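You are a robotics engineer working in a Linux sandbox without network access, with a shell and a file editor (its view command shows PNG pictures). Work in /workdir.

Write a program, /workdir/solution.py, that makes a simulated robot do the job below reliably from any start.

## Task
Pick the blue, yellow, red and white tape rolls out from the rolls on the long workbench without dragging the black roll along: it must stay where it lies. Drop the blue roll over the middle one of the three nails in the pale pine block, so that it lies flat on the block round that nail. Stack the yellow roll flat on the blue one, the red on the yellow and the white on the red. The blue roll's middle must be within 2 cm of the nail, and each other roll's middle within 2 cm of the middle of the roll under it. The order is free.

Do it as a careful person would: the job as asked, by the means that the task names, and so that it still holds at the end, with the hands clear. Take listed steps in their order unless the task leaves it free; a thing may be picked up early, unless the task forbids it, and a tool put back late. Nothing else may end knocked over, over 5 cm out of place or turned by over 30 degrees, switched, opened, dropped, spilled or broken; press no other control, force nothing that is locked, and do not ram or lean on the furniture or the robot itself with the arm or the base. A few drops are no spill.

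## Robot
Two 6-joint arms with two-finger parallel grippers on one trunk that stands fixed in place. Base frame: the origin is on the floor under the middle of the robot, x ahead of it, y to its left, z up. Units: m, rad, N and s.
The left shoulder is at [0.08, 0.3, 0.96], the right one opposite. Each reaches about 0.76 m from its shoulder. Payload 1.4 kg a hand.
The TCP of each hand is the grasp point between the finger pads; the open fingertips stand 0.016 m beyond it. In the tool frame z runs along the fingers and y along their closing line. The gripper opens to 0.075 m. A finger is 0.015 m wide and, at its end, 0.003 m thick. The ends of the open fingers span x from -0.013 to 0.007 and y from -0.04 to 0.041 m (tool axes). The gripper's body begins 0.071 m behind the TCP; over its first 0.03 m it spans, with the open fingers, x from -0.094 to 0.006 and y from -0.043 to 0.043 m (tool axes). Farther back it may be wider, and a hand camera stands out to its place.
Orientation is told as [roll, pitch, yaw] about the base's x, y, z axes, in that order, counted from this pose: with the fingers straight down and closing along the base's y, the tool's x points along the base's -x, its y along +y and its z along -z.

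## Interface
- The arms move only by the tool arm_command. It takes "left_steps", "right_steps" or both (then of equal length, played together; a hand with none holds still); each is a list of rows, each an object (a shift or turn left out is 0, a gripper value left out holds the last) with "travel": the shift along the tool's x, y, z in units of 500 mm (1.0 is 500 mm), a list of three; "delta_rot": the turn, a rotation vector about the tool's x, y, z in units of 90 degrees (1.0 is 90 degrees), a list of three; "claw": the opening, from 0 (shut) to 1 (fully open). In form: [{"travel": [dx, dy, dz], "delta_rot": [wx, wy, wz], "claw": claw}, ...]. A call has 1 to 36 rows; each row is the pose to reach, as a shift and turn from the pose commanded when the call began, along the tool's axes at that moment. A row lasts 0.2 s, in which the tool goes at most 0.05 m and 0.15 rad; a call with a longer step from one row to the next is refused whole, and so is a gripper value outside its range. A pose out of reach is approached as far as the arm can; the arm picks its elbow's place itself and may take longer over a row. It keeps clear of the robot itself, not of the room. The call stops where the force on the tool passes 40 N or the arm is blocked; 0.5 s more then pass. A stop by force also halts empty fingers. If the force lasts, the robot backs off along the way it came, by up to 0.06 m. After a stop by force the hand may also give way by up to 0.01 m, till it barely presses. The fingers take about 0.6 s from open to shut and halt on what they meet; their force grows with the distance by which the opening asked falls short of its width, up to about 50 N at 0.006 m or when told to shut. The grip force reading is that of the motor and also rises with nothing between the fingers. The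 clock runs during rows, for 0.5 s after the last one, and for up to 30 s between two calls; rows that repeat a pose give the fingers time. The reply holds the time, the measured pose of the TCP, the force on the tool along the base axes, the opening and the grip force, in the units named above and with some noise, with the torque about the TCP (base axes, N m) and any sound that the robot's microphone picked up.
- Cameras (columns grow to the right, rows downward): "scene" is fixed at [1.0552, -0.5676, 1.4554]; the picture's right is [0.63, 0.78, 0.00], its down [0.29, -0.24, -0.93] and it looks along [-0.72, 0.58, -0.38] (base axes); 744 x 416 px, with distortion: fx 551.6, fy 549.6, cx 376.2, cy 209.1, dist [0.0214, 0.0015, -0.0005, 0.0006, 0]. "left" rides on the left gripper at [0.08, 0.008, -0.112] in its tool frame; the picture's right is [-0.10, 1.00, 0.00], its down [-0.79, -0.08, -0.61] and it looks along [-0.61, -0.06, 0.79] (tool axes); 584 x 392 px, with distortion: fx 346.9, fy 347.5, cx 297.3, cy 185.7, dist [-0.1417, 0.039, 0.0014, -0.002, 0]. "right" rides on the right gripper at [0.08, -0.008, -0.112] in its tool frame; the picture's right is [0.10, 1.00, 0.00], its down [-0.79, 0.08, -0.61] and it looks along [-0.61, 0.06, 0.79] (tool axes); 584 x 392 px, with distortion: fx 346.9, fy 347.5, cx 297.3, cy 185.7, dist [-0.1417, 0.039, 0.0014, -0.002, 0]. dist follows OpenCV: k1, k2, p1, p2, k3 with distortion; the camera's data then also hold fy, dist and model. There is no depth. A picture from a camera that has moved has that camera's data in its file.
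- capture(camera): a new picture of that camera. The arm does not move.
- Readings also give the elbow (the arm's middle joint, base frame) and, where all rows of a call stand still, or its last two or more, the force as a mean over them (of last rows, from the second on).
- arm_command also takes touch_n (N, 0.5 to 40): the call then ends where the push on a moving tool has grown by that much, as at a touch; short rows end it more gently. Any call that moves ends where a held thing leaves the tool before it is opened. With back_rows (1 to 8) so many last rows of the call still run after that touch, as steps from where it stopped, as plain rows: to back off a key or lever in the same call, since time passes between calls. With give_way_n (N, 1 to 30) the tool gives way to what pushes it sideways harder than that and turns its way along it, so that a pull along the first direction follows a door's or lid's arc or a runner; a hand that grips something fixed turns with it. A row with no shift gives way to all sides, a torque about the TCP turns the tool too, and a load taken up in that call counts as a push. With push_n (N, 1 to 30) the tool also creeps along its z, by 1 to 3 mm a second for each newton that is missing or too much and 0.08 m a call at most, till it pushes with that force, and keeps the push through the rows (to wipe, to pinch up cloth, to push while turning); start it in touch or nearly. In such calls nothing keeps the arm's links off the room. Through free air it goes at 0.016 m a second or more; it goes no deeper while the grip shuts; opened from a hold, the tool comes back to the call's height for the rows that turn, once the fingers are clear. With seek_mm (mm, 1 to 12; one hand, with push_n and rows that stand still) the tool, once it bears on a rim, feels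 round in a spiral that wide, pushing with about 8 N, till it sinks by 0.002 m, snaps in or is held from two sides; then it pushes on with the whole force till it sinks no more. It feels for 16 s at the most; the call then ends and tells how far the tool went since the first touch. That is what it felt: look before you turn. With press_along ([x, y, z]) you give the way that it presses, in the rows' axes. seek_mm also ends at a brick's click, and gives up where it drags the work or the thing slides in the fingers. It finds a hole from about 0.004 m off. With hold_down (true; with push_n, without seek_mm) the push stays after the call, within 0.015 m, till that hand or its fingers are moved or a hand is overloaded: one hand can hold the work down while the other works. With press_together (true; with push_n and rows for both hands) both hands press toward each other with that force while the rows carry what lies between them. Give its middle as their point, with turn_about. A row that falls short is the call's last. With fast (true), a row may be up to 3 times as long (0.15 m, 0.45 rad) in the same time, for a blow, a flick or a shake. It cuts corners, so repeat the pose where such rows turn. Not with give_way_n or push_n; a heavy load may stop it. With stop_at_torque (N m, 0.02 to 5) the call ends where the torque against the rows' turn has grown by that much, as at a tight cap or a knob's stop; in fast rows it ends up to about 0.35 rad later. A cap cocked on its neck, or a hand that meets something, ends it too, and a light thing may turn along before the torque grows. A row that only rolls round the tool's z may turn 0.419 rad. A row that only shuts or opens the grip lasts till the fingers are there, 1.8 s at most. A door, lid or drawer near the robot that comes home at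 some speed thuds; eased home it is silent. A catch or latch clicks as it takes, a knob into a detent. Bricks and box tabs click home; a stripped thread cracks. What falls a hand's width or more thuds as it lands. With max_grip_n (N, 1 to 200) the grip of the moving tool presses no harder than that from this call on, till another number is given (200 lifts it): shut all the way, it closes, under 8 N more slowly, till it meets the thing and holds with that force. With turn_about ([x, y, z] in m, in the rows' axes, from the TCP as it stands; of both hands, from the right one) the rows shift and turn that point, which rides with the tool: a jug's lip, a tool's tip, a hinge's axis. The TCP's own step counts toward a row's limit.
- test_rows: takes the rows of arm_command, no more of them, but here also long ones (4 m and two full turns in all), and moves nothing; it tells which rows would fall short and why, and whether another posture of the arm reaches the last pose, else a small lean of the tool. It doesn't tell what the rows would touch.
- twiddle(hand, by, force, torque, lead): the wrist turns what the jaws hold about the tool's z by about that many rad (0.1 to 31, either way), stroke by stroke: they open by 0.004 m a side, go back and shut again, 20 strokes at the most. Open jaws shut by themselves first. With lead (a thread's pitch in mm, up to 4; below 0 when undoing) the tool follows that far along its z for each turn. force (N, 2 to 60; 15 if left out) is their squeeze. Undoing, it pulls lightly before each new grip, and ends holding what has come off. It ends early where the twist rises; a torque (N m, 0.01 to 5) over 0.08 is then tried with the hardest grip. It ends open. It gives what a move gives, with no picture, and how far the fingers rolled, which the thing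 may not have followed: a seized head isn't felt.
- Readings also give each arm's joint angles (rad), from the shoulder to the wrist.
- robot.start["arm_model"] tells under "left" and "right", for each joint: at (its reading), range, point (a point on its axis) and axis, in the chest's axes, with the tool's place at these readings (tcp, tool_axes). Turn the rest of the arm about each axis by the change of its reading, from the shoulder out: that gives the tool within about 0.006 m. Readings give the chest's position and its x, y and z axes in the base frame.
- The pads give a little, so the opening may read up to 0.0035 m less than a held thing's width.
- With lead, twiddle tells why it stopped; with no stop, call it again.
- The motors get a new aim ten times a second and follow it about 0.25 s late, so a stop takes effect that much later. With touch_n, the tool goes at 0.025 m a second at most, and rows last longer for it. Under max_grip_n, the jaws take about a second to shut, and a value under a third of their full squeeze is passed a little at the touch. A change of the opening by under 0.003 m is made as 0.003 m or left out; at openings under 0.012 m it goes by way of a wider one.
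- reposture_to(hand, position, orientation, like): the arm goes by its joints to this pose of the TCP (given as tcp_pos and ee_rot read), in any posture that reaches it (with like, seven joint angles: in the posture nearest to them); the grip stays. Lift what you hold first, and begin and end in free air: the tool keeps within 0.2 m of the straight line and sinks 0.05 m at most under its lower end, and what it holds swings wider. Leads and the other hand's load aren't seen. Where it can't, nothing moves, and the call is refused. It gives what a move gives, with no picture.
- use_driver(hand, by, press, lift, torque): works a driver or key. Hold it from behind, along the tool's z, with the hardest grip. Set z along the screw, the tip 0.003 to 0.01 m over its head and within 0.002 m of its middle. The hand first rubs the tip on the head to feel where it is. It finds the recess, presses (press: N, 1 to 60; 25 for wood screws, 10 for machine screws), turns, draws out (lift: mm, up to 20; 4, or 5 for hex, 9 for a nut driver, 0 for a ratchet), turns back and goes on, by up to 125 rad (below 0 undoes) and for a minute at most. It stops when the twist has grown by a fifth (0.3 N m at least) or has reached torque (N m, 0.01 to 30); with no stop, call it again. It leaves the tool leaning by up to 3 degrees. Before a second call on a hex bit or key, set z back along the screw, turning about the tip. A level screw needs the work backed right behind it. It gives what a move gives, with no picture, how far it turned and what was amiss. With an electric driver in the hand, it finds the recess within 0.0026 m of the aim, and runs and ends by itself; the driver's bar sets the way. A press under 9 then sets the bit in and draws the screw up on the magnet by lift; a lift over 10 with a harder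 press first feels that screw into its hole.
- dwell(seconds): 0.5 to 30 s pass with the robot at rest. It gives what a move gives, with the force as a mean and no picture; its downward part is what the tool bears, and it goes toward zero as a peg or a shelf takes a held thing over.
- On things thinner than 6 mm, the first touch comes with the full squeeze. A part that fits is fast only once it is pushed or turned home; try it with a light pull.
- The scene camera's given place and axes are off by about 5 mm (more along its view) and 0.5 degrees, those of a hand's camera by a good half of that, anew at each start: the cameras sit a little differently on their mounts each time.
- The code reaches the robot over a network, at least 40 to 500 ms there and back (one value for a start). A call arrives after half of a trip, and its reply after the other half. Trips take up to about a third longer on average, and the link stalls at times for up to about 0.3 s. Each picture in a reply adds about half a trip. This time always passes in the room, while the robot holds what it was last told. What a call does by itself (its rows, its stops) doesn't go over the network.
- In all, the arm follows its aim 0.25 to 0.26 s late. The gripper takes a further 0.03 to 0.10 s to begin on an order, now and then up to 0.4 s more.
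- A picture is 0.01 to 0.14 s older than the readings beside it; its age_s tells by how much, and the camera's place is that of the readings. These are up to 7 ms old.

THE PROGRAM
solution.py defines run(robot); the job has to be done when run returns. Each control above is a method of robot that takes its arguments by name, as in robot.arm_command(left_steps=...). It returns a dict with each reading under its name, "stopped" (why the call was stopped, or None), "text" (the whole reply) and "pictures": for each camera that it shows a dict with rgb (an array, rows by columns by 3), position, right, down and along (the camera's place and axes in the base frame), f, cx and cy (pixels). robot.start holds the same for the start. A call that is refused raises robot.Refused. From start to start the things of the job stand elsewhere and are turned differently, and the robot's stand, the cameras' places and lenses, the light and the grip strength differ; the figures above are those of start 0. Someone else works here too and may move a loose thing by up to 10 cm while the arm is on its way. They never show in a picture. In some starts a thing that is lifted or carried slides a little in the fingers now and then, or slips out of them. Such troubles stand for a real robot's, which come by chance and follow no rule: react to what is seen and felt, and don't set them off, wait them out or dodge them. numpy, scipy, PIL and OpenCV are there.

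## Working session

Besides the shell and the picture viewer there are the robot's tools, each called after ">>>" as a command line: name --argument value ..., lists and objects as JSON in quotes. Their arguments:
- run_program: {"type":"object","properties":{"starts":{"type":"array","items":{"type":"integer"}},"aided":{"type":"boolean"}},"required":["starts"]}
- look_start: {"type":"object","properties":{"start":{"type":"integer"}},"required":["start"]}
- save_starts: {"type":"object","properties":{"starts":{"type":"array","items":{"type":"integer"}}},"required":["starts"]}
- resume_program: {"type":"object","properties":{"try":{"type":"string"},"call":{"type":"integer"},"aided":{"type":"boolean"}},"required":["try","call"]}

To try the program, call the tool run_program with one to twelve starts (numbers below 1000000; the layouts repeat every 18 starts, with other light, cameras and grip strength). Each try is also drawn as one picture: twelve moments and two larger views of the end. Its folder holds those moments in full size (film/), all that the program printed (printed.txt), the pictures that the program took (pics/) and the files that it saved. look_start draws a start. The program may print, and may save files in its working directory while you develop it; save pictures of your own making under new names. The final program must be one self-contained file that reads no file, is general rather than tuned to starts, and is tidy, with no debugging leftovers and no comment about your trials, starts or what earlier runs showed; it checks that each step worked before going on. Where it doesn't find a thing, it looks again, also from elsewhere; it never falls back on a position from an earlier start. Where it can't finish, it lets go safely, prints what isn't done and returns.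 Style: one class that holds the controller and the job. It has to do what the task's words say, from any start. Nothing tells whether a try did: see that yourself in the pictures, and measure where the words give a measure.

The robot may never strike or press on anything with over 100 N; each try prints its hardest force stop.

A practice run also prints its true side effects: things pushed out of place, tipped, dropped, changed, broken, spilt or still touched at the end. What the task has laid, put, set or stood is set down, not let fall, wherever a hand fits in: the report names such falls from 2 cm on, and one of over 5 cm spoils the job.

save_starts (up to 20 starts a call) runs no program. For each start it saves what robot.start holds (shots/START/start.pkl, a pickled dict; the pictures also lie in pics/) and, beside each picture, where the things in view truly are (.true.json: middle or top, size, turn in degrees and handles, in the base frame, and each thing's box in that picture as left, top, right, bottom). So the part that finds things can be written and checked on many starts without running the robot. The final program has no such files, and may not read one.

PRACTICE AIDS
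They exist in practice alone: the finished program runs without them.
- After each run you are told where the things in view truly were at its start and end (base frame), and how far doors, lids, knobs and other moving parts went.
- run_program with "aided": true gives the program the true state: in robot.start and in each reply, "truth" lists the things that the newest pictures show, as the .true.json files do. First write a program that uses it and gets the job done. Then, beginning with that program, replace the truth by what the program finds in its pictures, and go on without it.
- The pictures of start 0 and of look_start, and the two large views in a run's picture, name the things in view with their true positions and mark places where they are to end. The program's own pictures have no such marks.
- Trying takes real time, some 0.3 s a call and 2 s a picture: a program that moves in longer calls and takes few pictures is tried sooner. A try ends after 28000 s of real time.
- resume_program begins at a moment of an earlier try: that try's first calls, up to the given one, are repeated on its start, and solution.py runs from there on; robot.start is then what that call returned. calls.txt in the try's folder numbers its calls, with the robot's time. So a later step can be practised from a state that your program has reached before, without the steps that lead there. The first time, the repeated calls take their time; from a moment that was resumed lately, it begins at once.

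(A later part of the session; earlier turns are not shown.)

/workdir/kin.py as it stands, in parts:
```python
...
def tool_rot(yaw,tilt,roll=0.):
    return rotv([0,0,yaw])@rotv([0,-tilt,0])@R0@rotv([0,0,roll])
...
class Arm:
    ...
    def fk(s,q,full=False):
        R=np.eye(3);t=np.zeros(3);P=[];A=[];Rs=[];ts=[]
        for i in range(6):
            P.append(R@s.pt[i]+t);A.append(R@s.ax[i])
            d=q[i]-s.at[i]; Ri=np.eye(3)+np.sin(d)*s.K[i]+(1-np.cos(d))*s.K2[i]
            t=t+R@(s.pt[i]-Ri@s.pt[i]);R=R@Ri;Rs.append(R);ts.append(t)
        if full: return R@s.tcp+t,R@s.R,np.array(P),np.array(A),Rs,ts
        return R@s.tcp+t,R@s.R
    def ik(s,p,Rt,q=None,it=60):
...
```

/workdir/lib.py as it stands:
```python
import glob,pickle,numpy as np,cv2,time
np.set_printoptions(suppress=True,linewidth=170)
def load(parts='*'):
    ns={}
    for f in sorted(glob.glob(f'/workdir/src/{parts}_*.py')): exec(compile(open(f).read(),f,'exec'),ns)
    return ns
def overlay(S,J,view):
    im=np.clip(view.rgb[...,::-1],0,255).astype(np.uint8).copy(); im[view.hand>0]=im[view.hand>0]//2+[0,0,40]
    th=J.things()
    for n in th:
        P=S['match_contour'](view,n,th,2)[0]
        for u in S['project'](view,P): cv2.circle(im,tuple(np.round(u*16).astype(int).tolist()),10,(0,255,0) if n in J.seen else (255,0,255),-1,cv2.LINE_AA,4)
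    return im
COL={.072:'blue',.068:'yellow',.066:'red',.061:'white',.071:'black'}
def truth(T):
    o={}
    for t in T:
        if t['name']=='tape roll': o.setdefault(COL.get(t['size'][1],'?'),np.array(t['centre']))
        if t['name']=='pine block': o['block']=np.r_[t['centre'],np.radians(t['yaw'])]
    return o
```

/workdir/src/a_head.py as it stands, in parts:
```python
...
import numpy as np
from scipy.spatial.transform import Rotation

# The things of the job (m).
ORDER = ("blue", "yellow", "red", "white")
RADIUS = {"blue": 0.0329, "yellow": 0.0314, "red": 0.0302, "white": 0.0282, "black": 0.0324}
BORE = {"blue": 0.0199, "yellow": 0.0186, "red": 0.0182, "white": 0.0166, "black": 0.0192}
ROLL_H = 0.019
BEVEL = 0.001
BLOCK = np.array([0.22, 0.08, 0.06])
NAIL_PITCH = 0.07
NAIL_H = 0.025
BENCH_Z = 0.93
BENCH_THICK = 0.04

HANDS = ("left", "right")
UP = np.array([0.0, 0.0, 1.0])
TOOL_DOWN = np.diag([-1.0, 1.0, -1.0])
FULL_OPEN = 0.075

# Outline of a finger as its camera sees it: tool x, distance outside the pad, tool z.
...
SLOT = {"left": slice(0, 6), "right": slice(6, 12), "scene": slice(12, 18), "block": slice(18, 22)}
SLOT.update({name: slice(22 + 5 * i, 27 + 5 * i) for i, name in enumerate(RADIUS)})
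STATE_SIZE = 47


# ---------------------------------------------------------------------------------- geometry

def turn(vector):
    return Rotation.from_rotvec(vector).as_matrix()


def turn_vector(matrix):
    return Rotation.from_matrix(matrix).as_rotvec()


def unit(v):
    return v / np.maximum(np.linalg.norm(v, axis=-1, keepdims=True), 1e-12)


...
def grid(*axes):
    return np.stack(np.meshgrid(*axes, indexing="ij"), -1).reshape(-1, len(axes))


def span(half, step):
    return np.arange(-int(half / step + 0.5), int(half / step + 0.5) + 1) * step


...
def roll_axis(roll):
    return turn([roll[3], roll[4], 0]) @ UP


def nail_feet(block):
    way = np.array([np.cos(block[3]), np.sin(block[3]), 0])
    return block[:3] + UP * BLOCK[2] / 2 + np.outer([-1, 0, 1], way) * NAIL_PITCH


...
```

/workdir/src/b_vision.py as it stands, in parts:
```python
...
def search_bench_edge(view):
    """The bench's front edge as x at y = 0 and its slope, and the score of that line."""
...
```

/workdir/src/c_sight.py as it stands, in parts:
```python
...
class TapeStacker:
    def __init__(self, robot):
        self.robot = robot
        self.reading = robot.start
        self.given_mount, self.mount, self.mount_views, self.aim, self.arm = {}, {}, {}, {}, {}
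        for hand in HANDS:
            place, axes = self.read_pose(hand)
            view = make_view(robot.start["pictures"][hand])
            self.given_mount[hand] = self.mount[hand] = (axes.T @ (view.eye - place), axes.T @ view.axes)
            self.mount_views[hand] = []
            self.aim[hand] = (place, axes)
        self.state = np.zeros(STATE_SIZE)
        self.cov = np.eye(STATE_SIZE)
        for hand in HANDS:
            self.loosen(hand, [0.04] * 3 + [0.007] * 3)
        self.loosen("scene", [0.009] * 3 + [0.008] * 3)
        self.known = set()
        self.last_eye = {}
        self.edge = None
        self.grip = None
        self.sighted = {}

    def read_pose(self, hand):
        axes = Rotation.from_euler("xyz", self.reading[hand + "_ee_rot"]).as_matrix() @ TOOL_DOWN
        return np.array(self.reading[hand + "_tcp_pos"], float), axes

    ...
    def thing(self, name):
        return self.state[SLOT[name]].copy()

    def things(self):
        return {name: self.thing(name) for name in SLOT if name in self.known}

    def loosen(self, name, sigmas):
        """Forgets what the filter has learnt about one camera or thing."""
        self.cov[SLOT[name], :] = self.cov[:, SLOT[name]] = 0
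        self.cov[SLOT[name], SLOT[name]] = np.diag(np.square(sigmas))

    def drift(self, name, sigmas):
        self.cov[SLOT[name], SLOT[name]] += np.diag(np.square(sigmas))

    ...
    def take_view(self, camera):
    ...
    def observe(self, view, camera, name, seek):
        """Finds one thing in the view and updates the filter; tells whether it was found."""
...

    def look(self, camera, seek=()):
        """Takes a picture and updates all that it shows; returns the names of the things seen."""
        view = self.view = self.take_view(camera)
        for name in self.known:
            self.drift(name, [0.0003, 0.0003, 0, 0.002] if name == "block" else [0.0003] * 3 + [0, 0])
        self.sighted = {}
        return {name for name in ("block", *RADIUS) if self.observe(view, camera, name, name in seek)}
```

View /workdir/pics/m.png

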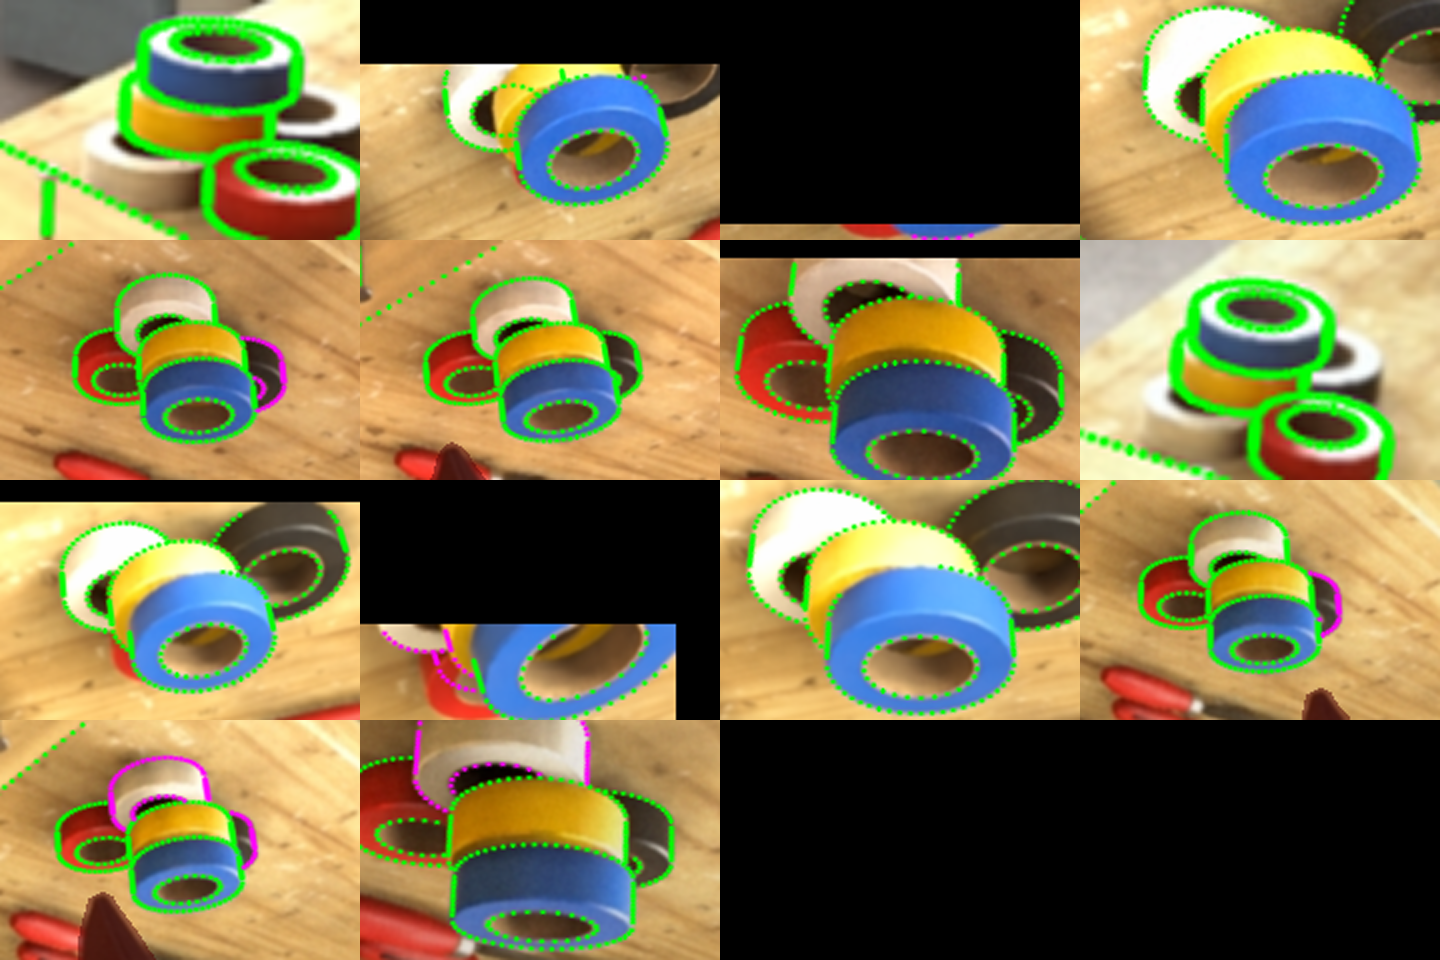

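```bash
cd /workdir; cat > src/b_zplan.py <<'E'

# ---------------------------------------------------------------------------------- reach and clearance

def lean_axes(heading, lean):
    """Tool axes for fingers that point along the heading and lean this far from straight down."""
    return turn(np.multiply.outer(heading, UP)) @ turn(np.multiply.outer(lean, [0, -1, 0])) @ TOOL_DOWN


def reach_slack(base, places, axes):
    """How much farther (m) the arm that stands at base could stretch at these poses of its tool."""
    wrist = places - axes @ WRIST - base
    pitch = np.arctan2((axes[..., 2] * unit(wrist * [1, 1, 0])).sum(-1), axes[..., 2, 2]) % (2 * np.pi)
    out = np.linalg.norm(wrist[..., :2], axis=-1) - SHOULDER_OUT - WRIST_LINK * np.sin(pitch)
    rise = wrist[..., 2] - WRIST_LINK * np.cos(pitch)
    length = np.hypot(out, rise)
    bend = np.arccos(np.clip((FOREARM ** 2 + length ** 2 - UPPER_ARM ** 2) / (2 * FOREARM * length), -1, 1))
    wrist_bend = pitch - np.arctan2(out, rise) - bend - FOREARM_CRANK
    return np.minimum(UPPER_ARM + FOREARM - length, 0.2 * (WRIST_RANGE - np.abs(wrist_bend)))


def hand_shape():
    """The open hand as balls: tool x, y, z, radius, and the room wanted round each when gripping."""
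    z = np.array([0.016, 0.008, 0, -0.008, -0.016, -0.026, -0.036, -0.048, -0.06])
    thick = np.interp(z, [-0.06, -0.028, -0.006, 0.016], [0.025, 0.015, 0.007, 0.003])
    finger = [[0.006, FULL_OPEN / 2 + s * t, level, 0] for level, t in zip(z, thick) for s in (0, 1)]
    finger += [[-0.005, 0.039, 0.016, 0], [-0.015, 0.04, 0.006, 0], [-0.027, 0.042, -0.012, 0]]
    body = grid([-0.004], span(0.05, 0.0167), [-0.076, -0.095, -0.115, -0.14], [0.01])
    camera = np.r_[grid([0.02, 0.04, 0.06], [0], [-0.112], [0.012]), grid([0.08], [-0.008, 0.008], [-0.112], [CAMERA_RADIUS])]
    balls = np.r_[finger, np.array(finger) * [1, -1, 1, 1], body, camera]
    return np.c_[balls, np.interp(balls[:, 2], [-0.11, 0.008], [0.016, 0.004])]


def roll_shape(name, grip):
    """A roll that is held at this offset and axis, as balls like those of the hand."""
    offset, axis = grip
    across = unit(np.cross(axis, [0, 1, 0]))
    angles = np.arange(12) * np.pi / 6
    ring = np.outer(np.cos(angles), across) + np.outer(np.sin(angles), np.cross(axis, across))
    middles = offset + np.r_[ring * (RADIUS[name] - 0.007), ring[::4] * 0.01]
    return np.c_[middles, np.full((len(middles), 2), [ROLL_H / 2, 0.004])]


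def outside(*gaps):
    """Distance to a solid from the distances beyond each pair of its faces; below 0 inside it."""
    return np.sqrt(sum(np.maximum(gap, 0) ** 2 for gap in gaps)) + np.minimum(np.maximum.reduce(gaps), 0)


def distance_to(points, name, thing):
    if name == "bench":
        return outside(thing[0] + thing[1] * points[..., 1] - points[..., 0], points[..., 2] - BENCH_Z)
    if name == "block":
        x, y, z = np.moveaxis((points - thing[:3]) @ turn(UP * thing[3]), -1, 0)
        x, y = np.abs(x), np.abs(y)
        nails = outside(np.hypot(np.minimum(x, np.abs(x - NAIL_PITCH)), y) - 0.004, z - BLOCK[2] / 2 - NAIL_H)
        return np.minimum(outside(x - BLOCK[0] / 2, y - BLOCK[1] / 2, z - BLOCK[2] / 2), nails)
    x, y, z = np.moveaxis((points - thing[:3]) @ turn([thing[3], thing[4], 0]), -1, 0)
    return outside(np.hypot(x, y) - RADIUS[name] - 0.002, np.abs(z) - ROLL_H / 2)


def clearances(shape, places, axes, obstacles):
    """The free room round each ball of the shape at each pose of the tool."""
    points = places[..., None, :] + shape[:, :3] @ np.swapaxes(axes, -1, -2)
    return np.minimum.reduce([distance_to(points, *item) for item in obstacles.items()]) - shape[:, 3]


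def grip_poses(roll, headings, leans):
    """Tool poses that take the roll across its middle, with the fingertips just above its foot."""
    tilt = turn([roll[3], roll[4], 0])
    height = TIP_GAP - ROLL_H / 2 + 0.016 * np.cos(leans) + 0.006 * np.sin(leans)
    offsets = np.stack([-GRIP_AHEAD * np.cos(headings), -GRIP_AHEAD * np.sin(headings), height], -1)
    return roll[:3] + offsets @ tilt.T, tilt @ lean_axes(headings, leans)


def cheapest_way(places, costs):
    """Indices of the cheapest chain of neighbours through a lattice, from [0, 0, 0] to [-1, 0, 0]."""
    index = np.arange(costs.size).reshape(costs.shape)
    padded = np.pad(index, 1, constant_values=-1)
    pairs = np.vstack([np.c_[index.ravel(), np.roll(padded, step, (0, 1, 2))[1:-1, 1:-1, 1:-1].ravel()]
                       for step in grid(*[[-1, 0, 1]] * 3) if step.any()])
    a, b = pairs[pairs[:, 1] >= 0].T
    places, costs = places.reshape(-1, 3), costs.ravel()
    weights = (np.linalg.norm(places[a] - places[b], axis=1) + 0.002) * (costs[a] + costs[b])
    before = dijkstra(coo_matrix((weights, (a, b)), (costs.size,) * 2), indices=0, return_predecessors=True)[1]
    way = [index[-1, 0, 0]]
    while way[-1]:
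        way.append(before[way[-1]])
    return way[::-1]
E
python3 - <<'E'
p='/workdir/src/a_head.py';s=open(p).read()
s=s.replace('''from scipy.spatial.transform import Rotation
''','''from scipy.sparse import coo_matrix
from scipy.sparse.csgraph import dijkstra
from scipy.spatial.transform import Rotation
''')
s=s.replace('''HANDS = ("left", "right")
UP = np.array([0.0, 0.0, 1.0])
TOOL_DOWN = np.diag([-1.0, 1.0, -1.0])
FULL_OPEN = 0.075
''','''# The robot (m, rad).  WRIST leads from the crossing of the last two joints to the TCP, in tool axes.
HANDS = ("left", "right")
UP = np.array([0.0, 0.0, 1.0])
TOOL_DOWN = np.diag([-1.0, 1.0, -1.0])
FULL_OPEN = 0.075
SHOULDER_OUT, UPPER_ARM, FOREARM, WRIST_LINK = 0.02, 0.264, 0.2523, 0.0743
FOREARM_CRANK, WRIST_RANGE = 0.24, 1.53
WRIST = np.array([0.045, 0, 0.1657])
CAMERA_RADIUS = 0.016

# The grip: fingertips this far above the roll's foot, its middle this far ahead of the TCP.
TIP_GAP = 0.005
GRIP_AHEAD = 0.005
LEANS = np.radians(np.arange(30, 83, 2.5))
SWERVES = np.radians(np.arange(-50, 51, 5))
''')
s=s.replace('''def turn(vector):
    return Rotation.from_rotvec(vector).as_matrix()
''','''def turn(vector):
    vector = np.asarray(vector, float)
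    return Rotation.from_rotvec(vector.reshape(-1, 3)).as_matrix().reshape(vector.shape + (3,))
''')
open(p,'w').write(s)
E
cat > t_plan.py <<'E'
from lib import *
S=load('[ab]');globals().update({k:v for k,v in S.items() if not k.startswith('__')})
from kin import Arm,tool_rot
st=pickle.load(open('shots/0/start.pkl','rb'));A=Arm(st['arm_model']['left'],np.array(st['chest position']))
base={'left':np.array([.06,.3,.96]),'right':np.array([.06,-.3,.96])}
for p,hd,th in [([.6,.1,.95],-.3,.8),([.62,-.1,1.04],-.9,1.1),([.4,.3,1.1],0.3,.4)]:
    q,e=A.ik(np.array(p),tool_rot(hd,th));P=A.fk(q,True)[2]
    print(np.round(q,2),round(e,4),.5163-np.linalg.norm(P[3]-P[1]),reach_slack(base['left'],np.array(p),lean_axes(hd,th)))
HAND=hand_shape();print(len(HAND))
def comfort(h,roll,obs,rise):
    az=np.arctan2(*(roll[:2]-base[h][:2])[::-1]);L,W=np.meshgrid(LEANS,SWERVES,indexing='ij')
    p,R=grip_poses(roll,az+W,L)
    c=np.min([(clearances(HAND,p-d*R[...,2],R,obs)/HAND[:,4]).min(-1) for d in(0,.03)],0)
    s=np.minimum(reach_slack(base[h],p,R),reach_slack(base[h],p+UP*rise,R))/.025
    return np.minimum(np.minimum(c,s),1)-.1*abs(W)
import json
for k in range(18):
    T={}
    for f in glob.glob(f'shots/{k}/**/*.true.json',recursive=True):
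        j=json.load(open(f));T.update(truth(j if isinstance(j,list) else j.get('things',j.get('truth'))))
    b=T['blue'];off=b-[.56,.088,.977]
    th={'block':T['block'],'bench':np.array([.47+off[0],0])}
    for n,p in dict(blue=(.56,.088,.9775),yellow=(.555,.08,.9585),red=(.604,.065,.9395),white=(.549,.055,.9395),black=(.57,.13,.9395)).items(): th[n]=np.r_[np.array(p)+off*[1,1,0],0,0]
    out='%2d %s yaw%4.0f'%(k,np.round(off[:2],2),np.degrees(T['block'][3])%180)
    for i,n in enumerate(ORDER):
        r=th.pop(n);tg=np.r_[T['block'][:2],.9995+.019*i,0,0];best=[]
        for h in HANDS:
            a=comfort(h,r,th,.02);c=comfort(h,tg,th,.037 if i==0 else .015)
            v=np.minimum(a.max(1),c.max(1));j=v.argmax()
            best.append('%s%5.2f@%2.0f%+3.0f(%4.1f)'%(h[0],v[j],np.degrees(LEANS[j]),np.degrees(SWERVES[a[j].argmax()]),a.max()))
        out+=' |'+n[0]+' '+' '.join(best);th[n]=tg
    print(out)
E
time python3 t_plan.py
```

```text
[0.36 0.66 1.22 0.46 1.62 0.04] 0.0 0.06083476305390012 0.059842499529215276
[ 0.56  1.01  0.49  0.55  1.27 -0.16] 0.0154 0.003983627362491138 -0.017644499114473744
[0.02 0.18 1.14 1.44 1.69 0.3 ] 0.0 0.05120662625769684 0.017421656757122195
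75
 0 [0. 0.] yaw 135 |b l 0.89@63 +0( 1.0) r 1.00@55 +0( 1.0) |y l 0.99@65 +0( 1.0) r 1.00@53 +0( 1.0) |r l-0.23@58+15( 1.0) r-0.26@58-35(-0.3) |w l 0.61@65+25( 0.9) r 0.69@55-40( 0.7)
 1 [0.  0.1] yaw   3 |b l 1.00@53 +0( 1.0) r 0.73@72-20( 0.9) |y l 1.00@53 +0( 1.0) r 0.97@70-20( 1.0) |r l 0.55@50 -5( 1.0) r-0.69@60 +0(-0.7) |w l 0.95@55+30( 1.0) r 0.98@60-10( 1.0)
 2 [0.05 0.  ] yaw  32 |b l 1.00@72 +0( 1.0) r 0.91@65 +0( 1.0) |y l 1.00@72 +0( 1.0) r 1.00@60 +0( 1.0) |r l-0.60@63+20( 0.6) r-0.44@58+10(-0.4) |w l 0.93@75+40( 0.9) r 1.00@55 +0( 1.0)
 3 [0.   0.15] yaw   9 |b l 1.00@48 +0( 1.0) r 0.05@78-15( 0.2) |y l 1.00@45 +0( 1.0) r 0.68@82-25( 0.7) |r l 0.83@48-10( 1.0) r-1.38@72-30(-1.4) |w l 0.97@50+20( 1.0) r 0.97@72-20( 1.0)
 4 [0.   0.05] yaw 126 |b l 0.98@58 +0( 1.0) r 0.99@63 -5( 1.0) |y l 1.00@58 +0( 1.0) r 0.95@65-30( 0.9) |r l 0.11@55 +0( 1.0) r-0.57@55 -5(-0.6) |w l 0.70@60+20( 0.9) r 0.64@63-40( 0.6)
 5 [0.05 0.  ] yaw  97 |b l 0.97@78 +5( 1.0) r 1.00@65 +0( 1.0) |y l 1.00@75 +0( 1.0) r 0.97@75-20( 1.0) |r l-0.72@65+20( 0.6) r-0.64@63-30(-0.6) |w l 0.51@75+25( 0.9) r 0.64@63-35( 0.6)
 6 [0.   0.05] yaw 171 |b l 0.99@58 +0( 1.0) r 1.00@63 +0( 1.0) |y l 1.00@58 +0( 1.0) r 0.99@60 -5( 1.0) |r l 0.11@55 +0( 1.0) r-0.42@55 +0(-0.4) |w l 0.94@63+35( 1.0) r 0.98@53-10( 1.0)
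 7 [0. 0.] yaw 131 |b l 0.87@63 +0( 1.0) r 1.00@55 +0( 1.0) |y l 0.98@65 +0( 1.0) r 1.00@53 +0( 1.0) |r l-0.23@58+15( 1.0) r-0.26@58-35(-0.3) |w l 0.61@65+25( 0.9) r 0.69@55-40( 0.7)
 8 [0.  0.1] yaw  32 |b l 1.00@53 +0( 1.0) r 0.54@70-15( 0.9) |y l 1.00@53 +0( 1.0) r 0.94@70-20( 1.0) |r l 0.55@50 -5( 1.0) r-0.69@60 +0(-0.7) |w l 0.95@55+30( 1.0) r 0.98@60-10( 1.0)
 9 [0. 0.] yaw 174 |b l 1.00@63 +0( 1.0) r 1.00@55 +0( 1.0) |y l 1.00@63 +0( 1.0) r 1.00@53 +0( 1.0) |r l-0.23@58+15( 1.0) r-0.26@58-35(-0.3) |w l 0.93@68+40( 0.9) r 1.00@45 +0( 1.0)
10 [0.   0.15] yaw  63 |b l 1.00@48 +0( 1.0) r 0.22@80-20( 0.2) |y l 1.00@48 +0( 1.0) r 0.69@82-25( 0.7) |r l 0.83@48-10( 1.0) r-1.38@72-30(-1.4) |w l 0.97@53+20( 1.0) r 0.97@72-15( 1.0)
11 [0.  0.1] yaw 105 |b l 1.00@53 +0( 1.0) r 0.95@80-30( 0.9) |y l 1.00@50 +0( 1.0) r 0.95@75-30( 0.9) |r l 0.59@50 -5( 1.0) r-0.84@60-10(-0.8) |w l 0.72@55+15( 0.9) r 0.50@78-40( 0.5)
12 [0. 0.] yaw 119 |b l 0.92@80+10( 1.0) r 1.00@55 +0( 1.0) |y l 0.98@65 +0( 1.0) r 0.97@55-20( 1.0) |r l-0.23@58+15( 1.0) r-0.26@58-35(-0.3) |w l 0.67@65+30( 0.9) r 0.72@68-30( 0.7)
13 [0. 0.] yaw  54 |b l 1.00@65 +0( 1.0) r 1.00@55 +0( 1.0) |y l 1.00@65 +0( 1.0) r 1.00@53 +0( 1.0) |r l-0.33@58+15( 1.0) r-0.26@58-35(-0.3) |w l 0.93@70+40( 0.9) r 1.00@48 +0( 1.0)
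14 [0.   0.15] yaw 147 |b l 1.00@48 +0( 1.0) r 0.22@80-20( 0.2) |y l 1.00@48 +0( 1.0) r 0.69@82-25( 0.7) |r l 0.83@48-10( 1.0) r-1.38@72-30(-1.4) |w l 0.97@53+20( 1.0) r 0.70@80-35( 0.7)
15 [0.   0.05] yaw 129 |b l 0.98@58 +0( 1.0) r 1.00@63 +0( 1.0) |y l 1.00@58 +0( 1.0) r 0.96@63-25( 1.0) |r l 0.11@55 +0( 1.0) r-0.57@55 -5(-0.6) |w l 0.70@60+20( 0.9) r 0.64@63-40( 0.6)
16 [ 0.05 -0.05] yaw  57 |b l 0.57@82+15( 1.0) r 1.00@58 +0( 1.0) |y l 0.91@80 +5( 1.0) r 1.00@55 +0( 1.0) |r l-0.97@70+20( 0.3) r-0.41@58-30(-0.4) |w l 0.65@82+40( 0.9) r 1.00@53 +0( 1.0)
17 [0. 0.] yaw 165 |b l 0.98@63 +0( 1.0) r 1.00@55 +0( 1.0) |y l 0.99@63 +0( 1.0) r 1.00@53 +0( 1.0) |r l-0.23@58+15( 1.0) r-0.26@58-35(-0.3) |w l 0.93@78+40( 0.9) r 0.99@45 -5( 1.0)
real	0m3.772s
user	0m3.606s
sys	0m0.334s
```

```bash
cd /workdir; cat > src/d_motion.py <<'E'

    # ------------------------------------------------------------------------------ moving

    def true_pose(self, hand):
        """Where the tool truly is: its reading, corrected by what its camera has seen."""
        (given_eye, given_axes), (eye, eye_axes), error = self.given_mount[hand], self.mount[hand], self.thing(hand)
        place, axes = self.read_pose(hand)
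        true_axes = axes @ given_axes @ turn(error[:3]) @ eye_axes.T
        return place + axes @ given_eye + error[3:] - true_axes @ eye, true_axes

    def as_read(self, hand, places, axes):
        """The readings at which the tool truly has these poses."""
        (given_eye, given_axes), (eye, eye_axes), error = self.given_mount[hand], self.mount[hand], self.thing(hand)
        read_axes = axes @ eye_axes @ turn(error[:3]).T @ given_axes.T
        return places + axes @ eye - error[3:] - read_axes @ given_eye, read_axes

    def slack(self, hand, places, axes):
        return reach_slack(self.base[hand], *self.as_read(hand, places, axes))

    def azimuth(self, hand, place):
        return np.arctan2(place[1] - self.base[hand][1], place[0] - self.base[hand][0])

    def obstacles(self, *without):
        return {"bench": self.edge} | {name: thing for name, thing in self.things().items() if name not in without}

    def move(self, hand, poses, step=0.035, fine=False, **options):
        """Leads the tool through these true poses.  A fine move allows for how far it trails its aim."""
        aims, shift, twist = [self.aim[hand]], np.zeros(3), np.eye(3)
        if fine:
            place, axes = self.read_pose(hand)
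            shift, twist = aims[0][0] - place, aims[0][1] @ axes.T
        for pose in poses:
            (start, start_axes), (place, axes) = aims[-1], self.as_read(hand, *pose)
            way, spin = place + shift - start, turn_vector(twist @ axes @ start_axes.T)
            count = 1 + int(max(np.linalg.norm(way) / step, np.linalg.norm(spin) / 0.12))
            aims += [(start + way * k / count, turn(spin * k / count) @ start_axes) for k in range(1, count + 1)]
        for first in range(1, len(aims), 36):
            origin, frame = self.aim[hand]
            part = aims[first:first + 36]
            rows = [{"travel": ((place - origin) @ frame / 0.5).tolist(),
                     "delta_rot": (turn_vector(frame.T @ axes) / (np.pi / 2)).tolist()} for place, axes in part]
            self.command(hand, rows, part[-1], **options)

    def command(self, hand, rows, aim, **options):
        self.reading = self.robot.arm_command(**{hand + "_steps": rows}, **options)
        read = self.read_pose(hand)
        astray = np.linalg.norm(read[0] - aim[0]) > 0.025
        self.aim[hand] = read if self.reading["stopped"] or astray else aim
        if self.reading["stopped"]:
            raise Setback(f"the {hand} arm was stopped: {self.reading['stopped']}")

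    def set_claw(self, hand, *claws, **options):
        self.command(hand, [{"claw": claw} for claw in claws], self.aim[hand], **options)

    def settle(self, hand, place, axes, within=0.0012, step=0.01):
        """Goes to a true pose nearby, and makes up for the joints' friction till the tool is there."""
        self.move(hand, [(place, axes)], step, fine=True)
        for _ in range(5):
            at, at_axes = self.true_pose(hand)
            if np.linalg.norm(place - at) < within and np.linalg.norm(turn_vector(axes @ at_axes.T)) < 0.02:
                return
            self.move(hand, [(place, axes)], step, fine=True)

    def travel(self, hand, place, axes):
        """Goes to a true pose along a way that rises and draws back as far as needed to keep clear."""
        start, start_axes = self.true_pose(hand)
        spin = turn_vector(axes @ start_axes.T)
        shares = np.linspace(0, 1, 2 + int(max(np.linalg.norm(place - start) / 0.02, np.linalg.norm(spin) / 0.1)))
        line = (start + np.outer(shares, place - start))[:, None, None]
        detours = np.arange(10)[:, None] * 0.016
        places = line + detours[:, None] * UP + detours * unit((self.base[hand] - line) * [1, 1, 0])
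        frames = np.broadcast_to((turn(np.outer(shares, spin)) @ start_axes)[:, None, None], places.shape + (3,))
        held = self.held if self.held and self.held.hand == hand else None
        shape = np.r_[HAND_SHAPE, roll_shape(held.name, held.offset, held.axis)] if held else HAND_SHAPE
        room = clearances(shape, places, frames, self.obstacles(held and held.name)).min(-1)
        slack = np.minimum(self.slack(hand, places, frames), np.linalg.norm((places - self.base[hand])[..., :2], axis=-1) - 0.24)
        lack = np.maximum(0.022 - room, 0) + np.maximum(0.012 - slack, 0)
        if held:
            lack += np.maximum(self.edge[0] + self.edge[1] * places[..., 1] + 0.05 - places[..., 0], 0) / 3
        way = cheapest_way(places, 1 + (lack / 0.005) ** 2 + 500 * ((room < 0.001) | (slack < 0)))
        places, frames = places.reshape(-1, 3)[way], frames.reshape(-1, 3, 3)[way]
        self.note("travel", hand, len(way), "room %.3f slack %.3f" % (room.ravel()[way][1:-1].min(initial=1), slack.ravel()[way].min()))
        self.move(hand, list(zip(places[1:], frames[1:])))

    def park_pose(self, hand):
        return self.base[hand] + [0.32, 0, 0.15], lean_axes(0, 0.5)

    def unfold(self):
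        """Raises both hands from before the bench to above it."""
        for hand in HANDS:
            self.move(hand, [(self.base[hand] + [0.26, 0, 0.03], lean_axes(0, 0.17)),
                             (self.base[hand] + [0.28, 0, 0.13], lean_axes(0, 0.38)), self.park_pose(hand)], 0.045)

    def take_hand(self, hand):
        """Parks the other hand if it is out."""
        if self.active not in (None, hand):
            self.travel(self.active, *self.park_pose(self.active))
        self.active = hand

    def view_pose(self, hand, target, distance, swerve=0.0):
        """The nearest and most upright clear pose from which the hand's camera has the target in view."""
        leans, distances = grid(LEANS, distance + np.arange(12) * 0.025).T
        axes = lean_axes(self.azimuth(hand, target) + swerve + 0 * leans, leans)
        places = target - np.einsum("nij,nj->ni", axes, np.outer(distances, SIGHT_LINE) + self.mount[hand][0])
        room = clearances(HAND_SHAPE, places, axes, self.obstacles()).min(-1)
        lack = np.maximum(0.04 - room, 0) + np.maximum(0.012 - self.slack(hand, places, axes), 0)
        best = np.argmin(100 * lack + distances + 0.25 * leans)
        return places[best], axes[best]

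    def look_at(self, hand, target, distance, seek=(), swerve=0.0):
        self.take_hand(hand)
        self.travel(hand, *self.view_pose(hand, target, distance, swerve))
        return self.look(hand, seek)
E
cat > src/e_job.py <<'E'

    # ------------------------------------------------------------------------------ planning

    def ease(self, hand, places, axes, obstacles, rise):
        """How well (1: with room to spare, 0: just) the hand can grip or let go at these poses."""
        room = [(clearances(HAND_SHAPE, places - back * axes[..., 2], axes, obstacles) / HAND_SHAPE[:, 4]).min(-1)
                for back in (0, 0.025, 0.05)]
        slack = [self.slack(hand, places + UP * up, axes) / 0.025 for up in (0, rise)]
        return np.minimum(np.minimum.reduce(room + slack), 1)

    def grips(self, roll, obstacles, rise=LIFT):
        """For each hand and lean, the ease of the best grip of a roll that lies so, and its heading."""
        leans, swerves = np.meshgrid(LEANS, SWERVES, indexing="ij")
        eases, headings = [], []
        for hand in HANDS:
            heading = self.azimuth(hand, roll) + swerves
            ease = self.ease(hand, *grip_poses(roll, heading, leans), obstacles, rise) - 0.1 * np.abs(swerves)
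            eases.append(ease.max(1))
            headings.append(heading[0, ease.argmax(1)])
        return np.array(eases), np.array(headings)

    def seat(self, name):
        """Where a roll of the stack belongs, and how far above that it has to pass to get there."""
        level = ORDER.index(name)
        nail = nail_feet(self.thing("block"))[1]
        middle = nail if level == 0 else (nail + self.thing(ORDER[level - 1])[:3]) / 2
        height = nail[2] + (level + 0.5) * ROLL_H
        return np.r_[middle[:2], height, 0, 0], max(NAIL_H - level * ROLL_H, 0) + 0.012

    def free_spots(self, name):
        """Places on the bench, near its edge and near this roll, with nothing else close by."""
        xs, ys = grid([0.06, 0.09], self.thing(name)[1] + span(0.24, 0.03)).T
        spots = np.c_[self.edge[0] + self.edge[1] * ys + xs, ys, np.full(len(ys), BENCH_Z + ROLL_H / 2), 0 * ys, 0 * ys]
        room = np.minimum.reduce([distance_to(spots[:, :3], *item) for item in self.obstacles(name).items() if item[0] != "bench"])
        return spots[room > RADIUS[name] + 0.025]

    def plan(self, name, aside=False):
        """The best next transfer of a roll: onto the stack if that is easy, else to a spot from where it is."""
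        obstacles = self.obstacles(name)
        picks, headings = self.grips(self.thing(name), obstacles)
        picks -= 0.1 * np.abs(LEANS - 0.8)
        seat, rise = self.seat(name)
        puts = self.grips(seat, {other: thing for other, thing in obstacles.items() if thing is not None}, rise)[0]

        def transfer(ends, spot, worth):
            both = np.minimum(picks, ends) + 0.05 * (picks + ends)
            i, j = np.unravel_index(both.argmax(), both.shape)
            ease = min(picks[i, j], ends[i, j])
            return SimpleNamespace(name=name, hand=HANDS[i], lean=LEANS[j], heading=headings[i, j], spot=spot,
                                   ease=ease, worth=min(ease, worth))

        options = [] if aside else [transfer(puts, None, 1)]
        if aside or options[0].ease < 0.5:
            for spot in self.free_spots(name):
                there = self.grips(spot, obstacles)[0]
                options.append(transfer(there, spot, np.minimum(there, puts).max()))
                options[-1].worth -= 0.15 + 0.5 * np.linalg.norm(spot[:3] - self.thing(name)[:3])
        return max(options, key=lambda option: option.worth)

    # ------------------------------------------------------------------------------ handling

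    def pick(self, plan):
        name, hand = plan.name, plan.hand
        planned = self.thing(name)
        self.take_hand(hand)

        def grip_pose(back):
            place, axes = grip_poses(self.thing(name), plan.heading, plan.lean)
            return place - back * axes[:, 2], axes

        def check():
            self.drift(name, [0.002] * 3 + [0, 0])
            if name not in self.look(hand):
                raise Setback(f"the {name} roll isn't where it was")
            if np.linalg.norm(self.thing(name)[:3] - planned[:3]) > 0.015:
                raise Setback(f"the {name} roll has moved")

        place, axes = grip_pose(0.1)
        self.travel(hand, place + UP * 0.025, axes)
        check()
        self.travel(hand, *grip_pose(0.055))
        check()
        self.settle(hand, *grip_pose(0.03))
        check()
        for _ in range(3):
            self.settle(hand, *grip_pose(0), step=0.006)
            check()
            miss = (grip_pose(0)[0] - self.true_pose(hand)[0]) @ turn(UP * plan.heading)
            self.note("miss", np.round(miss * 1000, 1))
            if (np.abs(miss) < [0.004, 0.0025, 0.002]).all():
                break
        self.set_claw(hand, 0, 0)
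        place, axes = self.true_pose(hand)
        roll = self.thing(name)
        self.held = SimpleNamespace(name=name, hand=hand, offset=(roll[:3] - place) @ axes * [1, 0, 1], axis=roll_axis(roll) @ axes)
        self.look(hand)
        self.move(hand, [(place + UP * LIFT, axes)], 0.006, fine=True)
        self.look(hand)

    def put_down(self, spot):
        held, hand = self.held, self.held.hand

        def goal():
            return self.seat(held.name) if spot is None else (spot, LIFT)

        def poses(headings, above):
            ahead = unit(np.array([0, 0, 1]) - held.axis * held.axis[2])
            axes = turn(np.multiply.outer(headings, UP)) @ np.array([ahead, np.cross(held.axis, ahead), held.axis])
            return goal()[0][:3] + UP * above - axes @ held.offset, axes

        headings = self.azimuth(hand, goal()[0]) + SWERVES
        eases = self.ease(hand, *poses(headings, 0), self.obstacles(held.name), goal()[1]) - 0.1 * np.abs(SWERVES)
        heading = headings[eases.argmax()]
        self.note("put ease %.2f" % eases.max())
        self.travel(hand, *poses(heading, goal()[1] + 0.005))
        self.look(hand)
        self.settle(hand, *poses(heading, goal()[1]), 0.002)
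        self.look(hand)
        self.settle(hand, *poses(heading, 0.006), step=0.006)
        self.look(hand)
        self.move(hand, [poses(heading, -0.001)], 0.003, fine=True)
        self.look(hand)
        self.set_claw(hand, 1, 1)
        self.held = None
        self.look(hand)
        place, axes = self.true_pose(hand)
        self.move(hand, [(place - 0.055 * axes[:, 2] + UP * 0.004, axes)], 0.01, fine=True)
        self.look(hand)

    # ------------------------------------------------------------------------------ the job

    def survey(self):
        self.look("scene", ("block",) + ORDER[:3])
        for name in self.known - {"block"}:
            self.hints[name] = self.thing(name)[:3]
        self.known &= {"block"}
        heap = self.hints.get("red", np.median(list(self.hints.values()), 0))
        for hand in HANDS:
            self.look_at(hand, (heap + self.thing("block")[:3]) / 2 - [0.03, 0, 0], 0.38, set(THINGS) - self.known)
            self.measure_edge()
            heap = np.mean([self.thing(name)[:3] for name in self.known - {"block"}], 0)
            self.look_at(hand, heap, 0.28, set(THINGS) - self.known)
            self.measure_edge()

    def measure_edge(self):
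        line, score = search_bench_edge(self.view)
        self.note("edge", line, round(score, 2))
        if score > 0.4:
            self.edge_lines.append(line)
            self.edge = np.median(self.edge_lines, 0)

    def work(self):
        self.unfold()
        self.survey()
        for name in ORDER:
            for _ in range(3):
                plan = self.plan(name)
                self.note("plan", plan)
                self.pick(plan)
                self.put_down(plan.spot)
                if plan.spot is None:
                    break
        self.look_at(self.active, self.thing("yellow")[:3], 0.28)
        self.take_hand(None)


def run(robot):
    TapeStacker(robot).work()
E
python3 - <<'E'
p='/workdir/src/b_zplan.py';s=open(p).read()
s=s.replace('''def roll_shape(name, grip):
    """A roll that is held at this offset and axis, as balls like those of the hand."""
    offset, axis = grip
''','''HAND_SHAPE = hand_shape()


def roll_shape(name, offset, axis):
    """A roll that is held at this offset and axis, as balls like those of the hand."""
''')
open(p,'w').write(s)
p='/workdir/src/a_head.py';s=open(p).read()
s=s.replace('''CAMERA_RADIUS = 0.016
''','''CAMERA_RADIUS = 0.016
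SIGHT_LINE = np.array([-0.39, 0, 0.92])
''').replace('GRIP_AHEAD = 0.005\n','GRIP_AHEAD = 0.005\nLIFT = 0.02\n').replace('BENCH_THICK = 0.04','BENCH_THICK = 0.035')
s=s.replace('ROLL_H = 0.019\n','THINGS = ("block", *RADIUS)\nROLL_H = 0.019\n')
s=s.replace('''STATE_SIZE = 47
''','''STATE_SIZE = 47

Setback = RuntimeError
''')
open(p,'w').write(s)
p='/workdir/src/c_sight.py';s=open(p).read()
s=s.replace('''        self.given_mount, self.mount, self.mount_views, self.aim, self.arm = {}, {}, {}, {}, {}
''','''        self.given_mount, self.mount, self.mount_views, self.aim, self.base = {}, {}, {}, {}, {}
''').replace('''            self.aim[hand] = (place, axes)
''','''            self.aim[hand] = (place, axes)
            joints = robot.start["arm_model"][hand]["point"]
            self.base[hand] = np.r_[joints[0][:2], joints[1][2]] + robot.start["chest position"]
''').replace('''        self.edge = None
        self.grip = None
''','''        self.edge, self.edge_lines = np.array([0.42, 0.0]), []
        self.hints = {}
        self.held = self.active = None
''')
a=s.index('    def look(')
s=s[:a]+'''    def look(self, camera, seek=()):
        """Takes a picture and updates all that it shows; returns the names of the things seen."""
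        view = self.view = self.take_view(camera)
        for name in self.known:
            self.drift(name, [0.0003, 0.0003, 0, 0.002] if name == "block" else [0.0003] * 3 + [0, 0])
        self.sighted = {}
        held = self.held if self.held and self.held.hand == camera else None
        seen = set()
        if held:
            if self.observe_held(view, held):
                seen.add(held.name)
        seen |= {name for name in THINGS if not (held and name == held.name) and self.observe(view, camera, name, name in seek)}
        if held:
            self.follow_held(view)
        self.seen = seen
        self.looked(camera)
        return seen

    def tool_in(self, view, hand):
        axes = view.axes @ self.mount[hand][1].T
        return view.eye - axes @ self.mount[hand][0], axes

    def follow_held(self, view):
        """Enters the held roll where the hand has it."""
        place, axes = self.tool_in(view, self.held.hand)
        axis = axes @ self.held.axis
        tilt = unit(np.cross(UP, axis)) * np.arccos(np.clip(axis[2], -1, 1))
        self.state[SLOT[self.held.name]] = np.r_[place + axes @ self.held.offset, tilt[:2]]
        self.loosen(self.held.name, [0.004] * 3 + [0.03] * 2)

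    def observe_held(self, view, held):
        """Updates where the roll sits between the fingers; tells whether it was seen there."""
        self.follow_held(view)
        error, cov = self.thing(held.hand), self.cov.copy()
        self.loosen(held.hand, [1e-5] * 6)
        found = self.observe(view, held.hand, held.name, False)
        if found:
            place, axes = self.tool_in(view, held.hand)
            roll = self.thing(held.name)
            held.offset, held.axis = (roll[:3] - place) @ axes, roll_axis(roll) @ axes
        self.state[SLOT[held.hand]], self.cov = error, cov
        return found

    def note(self, *words):
        pass

    def looked(self, camera):
        pass
'''
open(p,'w').write(s)
E
cat > dev_tail.py <<'E'


# ======================= development only
import pickle, time, traceback
COL = {.072: 'blue', .068: 'yellow', .066: 'red', .061: 'white', .071: 'black'}
class Tap:
    def __init__(s, r):
        s.r = r; s.start = r.start; s.Refused = r.Refused; s.log = [dict(f='start', r=dict(r.start))]; s.T = {}; s.tr(r.start)
    def tr(s, r):
        for t in r.get('truth', []):
            if t['name'] == 'tape roll': s.T[COL.get(t['size'][1], '?')] = np.r_[t['centre'], t['yaw'], t['tilt']]
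            if t['name'] == 'pine block': s.T['block'] = np.r_[t['centre'], t['yaw'], t['tilt']]
    def __getattr__(s, f):
        def call(**k):
            r = getattr(s.r, f)(**k); s.log.append(dict(f=f, k=k, r=dict(r))); s.tr(r); return r
        return call
class Dev(TapeStacker):
    def note(s, *w): print('[%d]' % (len(s.robot.log) - 1), *w, file=s.out)
    def command(s, hand, rows, aim, **o):
        try: super().command(hand, rows, aim, **o)
        finally:
            r = s.reading; p, R = s.read_pose(hand)
            s.note('  cmd', hand[0], len(rows), 't%.0f' % r['time'], 'lag', np.round((p - aim[0]) * 1e3, 1), 'F', np.round(r[hand + '_wrist_force']), 'op', r[hand + '_opening'], r[hand + '_gripper_force'], 'tcp', np.round(s.true_pose(hand)[0], 4), r['stopped'] or '')
    def looked(s, c):
        T = s.robot.T
        s.robot.log[-1]['dbg'] = dict(things=s.things(), seen=s.seen, eye=s.view.eye, axes=s.view.axes, hand=np.packbits(s.view.hand))
        s.note('look', c[0], ' '.join(n[:3] + ('' if n in s.seen else '!') + ':' + ','.join(f"{x[0]}{x[1]*100:.0f}/{x[2]*100:.0f}/{(x[4] or 0)*100:.0f}" for x in X) for n, X in s.sighted.items()))
        if T: s.note('   err', ' '.join(n[:3] + str(np.round((s.thing(n)[:3] - T[n][:3]) * 1e3).astype(int)) for n in THINGS if n in s.known and n in T), 'cam', np.round(np.degrees(s.thing(c)[:3]), 1), np.round(s.thing(c)[3:] * 1e3))
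        if s.held: s.note('   held', np.round(s.held.offset * 1e3, 1), 'tilt', np.round(np.degrees(s.thing(s.held.name)[3:]), 1), 'true', T.get(s.held.name))
def run(robot):
    np.set_printoptions(suppress=True, linewidth=200)
    j = Dev(Tap(robot)); j.out = open('notes.txt', 'w'); t0 = time.process_time()
    try: j.work()
    except Exception: traceback.print_exc(); traceback.print_exc(file=j.out)
    finally:
        j.out.close(); pickle.dump(j.robot.log, open('log.pkl', 'wb')); print('calls', len(j.robot.log), 'cpu %.0f' % (time.process_time() - t0))
E
cat > build.sh <<'E'
#!/bin/sh
cd /workdir; cat src/*.py > solution.py; [ "$1" = dev ] && cat dev_tail.py >> solution.py; python3 -m py_compile solution.py
E
chmod +x build.sh; ./build.sh dev; ls src
```

```text
a_head.py
b_vision.py
b_zplan.py
c_sight.py
d_motion.py
e_job.py
```

>>> run_program --starts '[3]' --aided true

```text
start 3: the program ran to its end; ended at 61 s after 49 calls; force stops 0; side effects: tape roll is still touched; picture: runs/006_start3/film.png
truly, at the start (base frame, m): tape roll middle [0.56, 0.238, 0.977], turned -180.0 degrees; pine block middle [0.552, 0.032, 0.96], turned 9.0 degrees; tape roll middle [0.555, 0.23, 0.958], turned 180.0 degrees; tape roll middle [0.604, 0.215, 0.939], turned -180.0 degrees; tape roll middle [0.549, 0.205, 0.939], turned -180.0 degrees; tape roll middle [0.57, 0.28, 0.939], turned -180.0 degrees; first started nail middle [0.483, 0.022, 0.995], slid to 0.0 (shut 0.0, open 0.023); second started nail middle [0.552, 0.032, 0.995], slid to 0.0 (shut 0.0, open 0.023); hex key middle [0.683, -0.286, 0.706], turned -92.0 degrees; third started nail middle [0.621, 0.042, 0.995], slid to 0.0 (shut 0.0, open 0.023); hex key middle [0.683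, -0.165, 0.706], turned -89.0 degrees; hex key drawer middle [0.699, -0.26, 0.72], slid to 0.0 (shut 0.0, open 0.296); flat file middle [0.737, 0.4, 0.943], turned -89.0 degrees
truly, at the end (base frame, m): tape roll middle [0.628, 0.074, 1.025], turned 166.0 degrees; pine block middle [0.552, 0.032, 0.96], turned 8.0 degrees; tape roll middle [0.555, 0.23, 0.958], turned 180.0 degrees; tape roll middle [0.604, 0.215, 0.939], turned -180.0 degrees; tape roll middle [0.549, 0.205, 0.939], turned -180.0 degrees; third started nail middle [0.621, 0.042, 0.995], slid to 0.0 (shut 0.0, open 0.023); second started nail middle [0.552, 0.032, 0.995], slid to 0.0 (shut 0.0, open 0.023); first started nail middle [0.483, 0.022, 0.995], slid to 0.0 (shut 0.0, open 0.023); tape roll middle [0.57, 0.28, 0.939], turned -180.0 degrees; marked plate middle [0.835, 0.14, 0.932], turned -95.0 degrees; sanding block middle [0.865, -0.01, 0.945], turned -87.0 degrees; flat file middle [0.737, 0.4, 0.943], turned -89.0 degrees; flat screwdriver middle [0.792, 0.405, 0.943], turned -91.0 degrees; lapped plates middle [0.95, 0.15, 0.935], turned -88.0 degrees; pine board middle [0.98, -0.07, 0.939], turned -90.0 degrees; centre punch middle [0.823, 0.44, 0.936], turned -88.0 degrees
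truly, parts that move: first started nail slides from 0 (shut) to 23 (open) mm: 0 at the start, 0 to 0 on the way, 0 at the end; second started nail slides from 0 (shut) to 23 (open) mm: 0 at the start, 0 to 0 on the way, 0 at the end; third started nail slides from 0 (shut) to 23 (open) mm: 0 at the start, 0 to 0 on the way, 0 at the end; hex key drawer slides from 0 (shut) to 296 (open) mm: 0 at the start, 0 to 0 on the way, 0 at the end; first slotted screw turns from 0 (shut) to 720 (open) degrees: 0 at the start, 0 to 0 on the way, 0 at the end; second slotted screw turns from 0 (shut) to 720 (open) degrees: 0 at the start, 0 to 0 on the way, 0 at the end
Traceback (most recent call last):
  File "solution.py", line 1094, in run
    try: j.work()
         ~~~~~~^^
  File "solution.py", line 1053, in work
    self.put_down(plan.spot)
    ~~~~~~~~~~~~~^^^^^^^^^^^
  File "solution.py", line 1014, in put_down
    self.move(hand, [poses(heading, -0.001)], 0.003, fine=True)
    ~~~~~~~~~^^^^^^^^^^^^^^^^^^^^^^^^^^^^^^^^^^^^^^^^^^^^^^^^^^
  File "solution.py", line 822, in move
    self.command(hand, rows, part[-1], **options)
    ~~~~~~~~~~~~^^^^^^^^^^^^^^^^^^^^^^^^^^^^^^^^^
  File "solution.py", line 1081, in command
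    try: super().command(hand, rows, aim, **o)
         ~~~~~~~~~~~~~~~^^^^^^^^^^^^^^^^^^^^^^
  File "solution.py", line 825, in command
    self.reading = self.robot.arm_command(**{hand + "_steps": rows}, **options)
                   ~~~~~~~~~~~~~~~~~~~~~~^^^^^^^^^^^^^^^^^^^^^^^^^^^^^^^^^^^^^^
  File "solution.py", line 1076, in call
    r = getattr(s.r, f)(**k); s.log.append(dict(f=f, k=k, r=dict(r))); s.tr(r); return r
Refused: row 1 steps farther than a row can; nothing moved
calls 49 cpu 12
```

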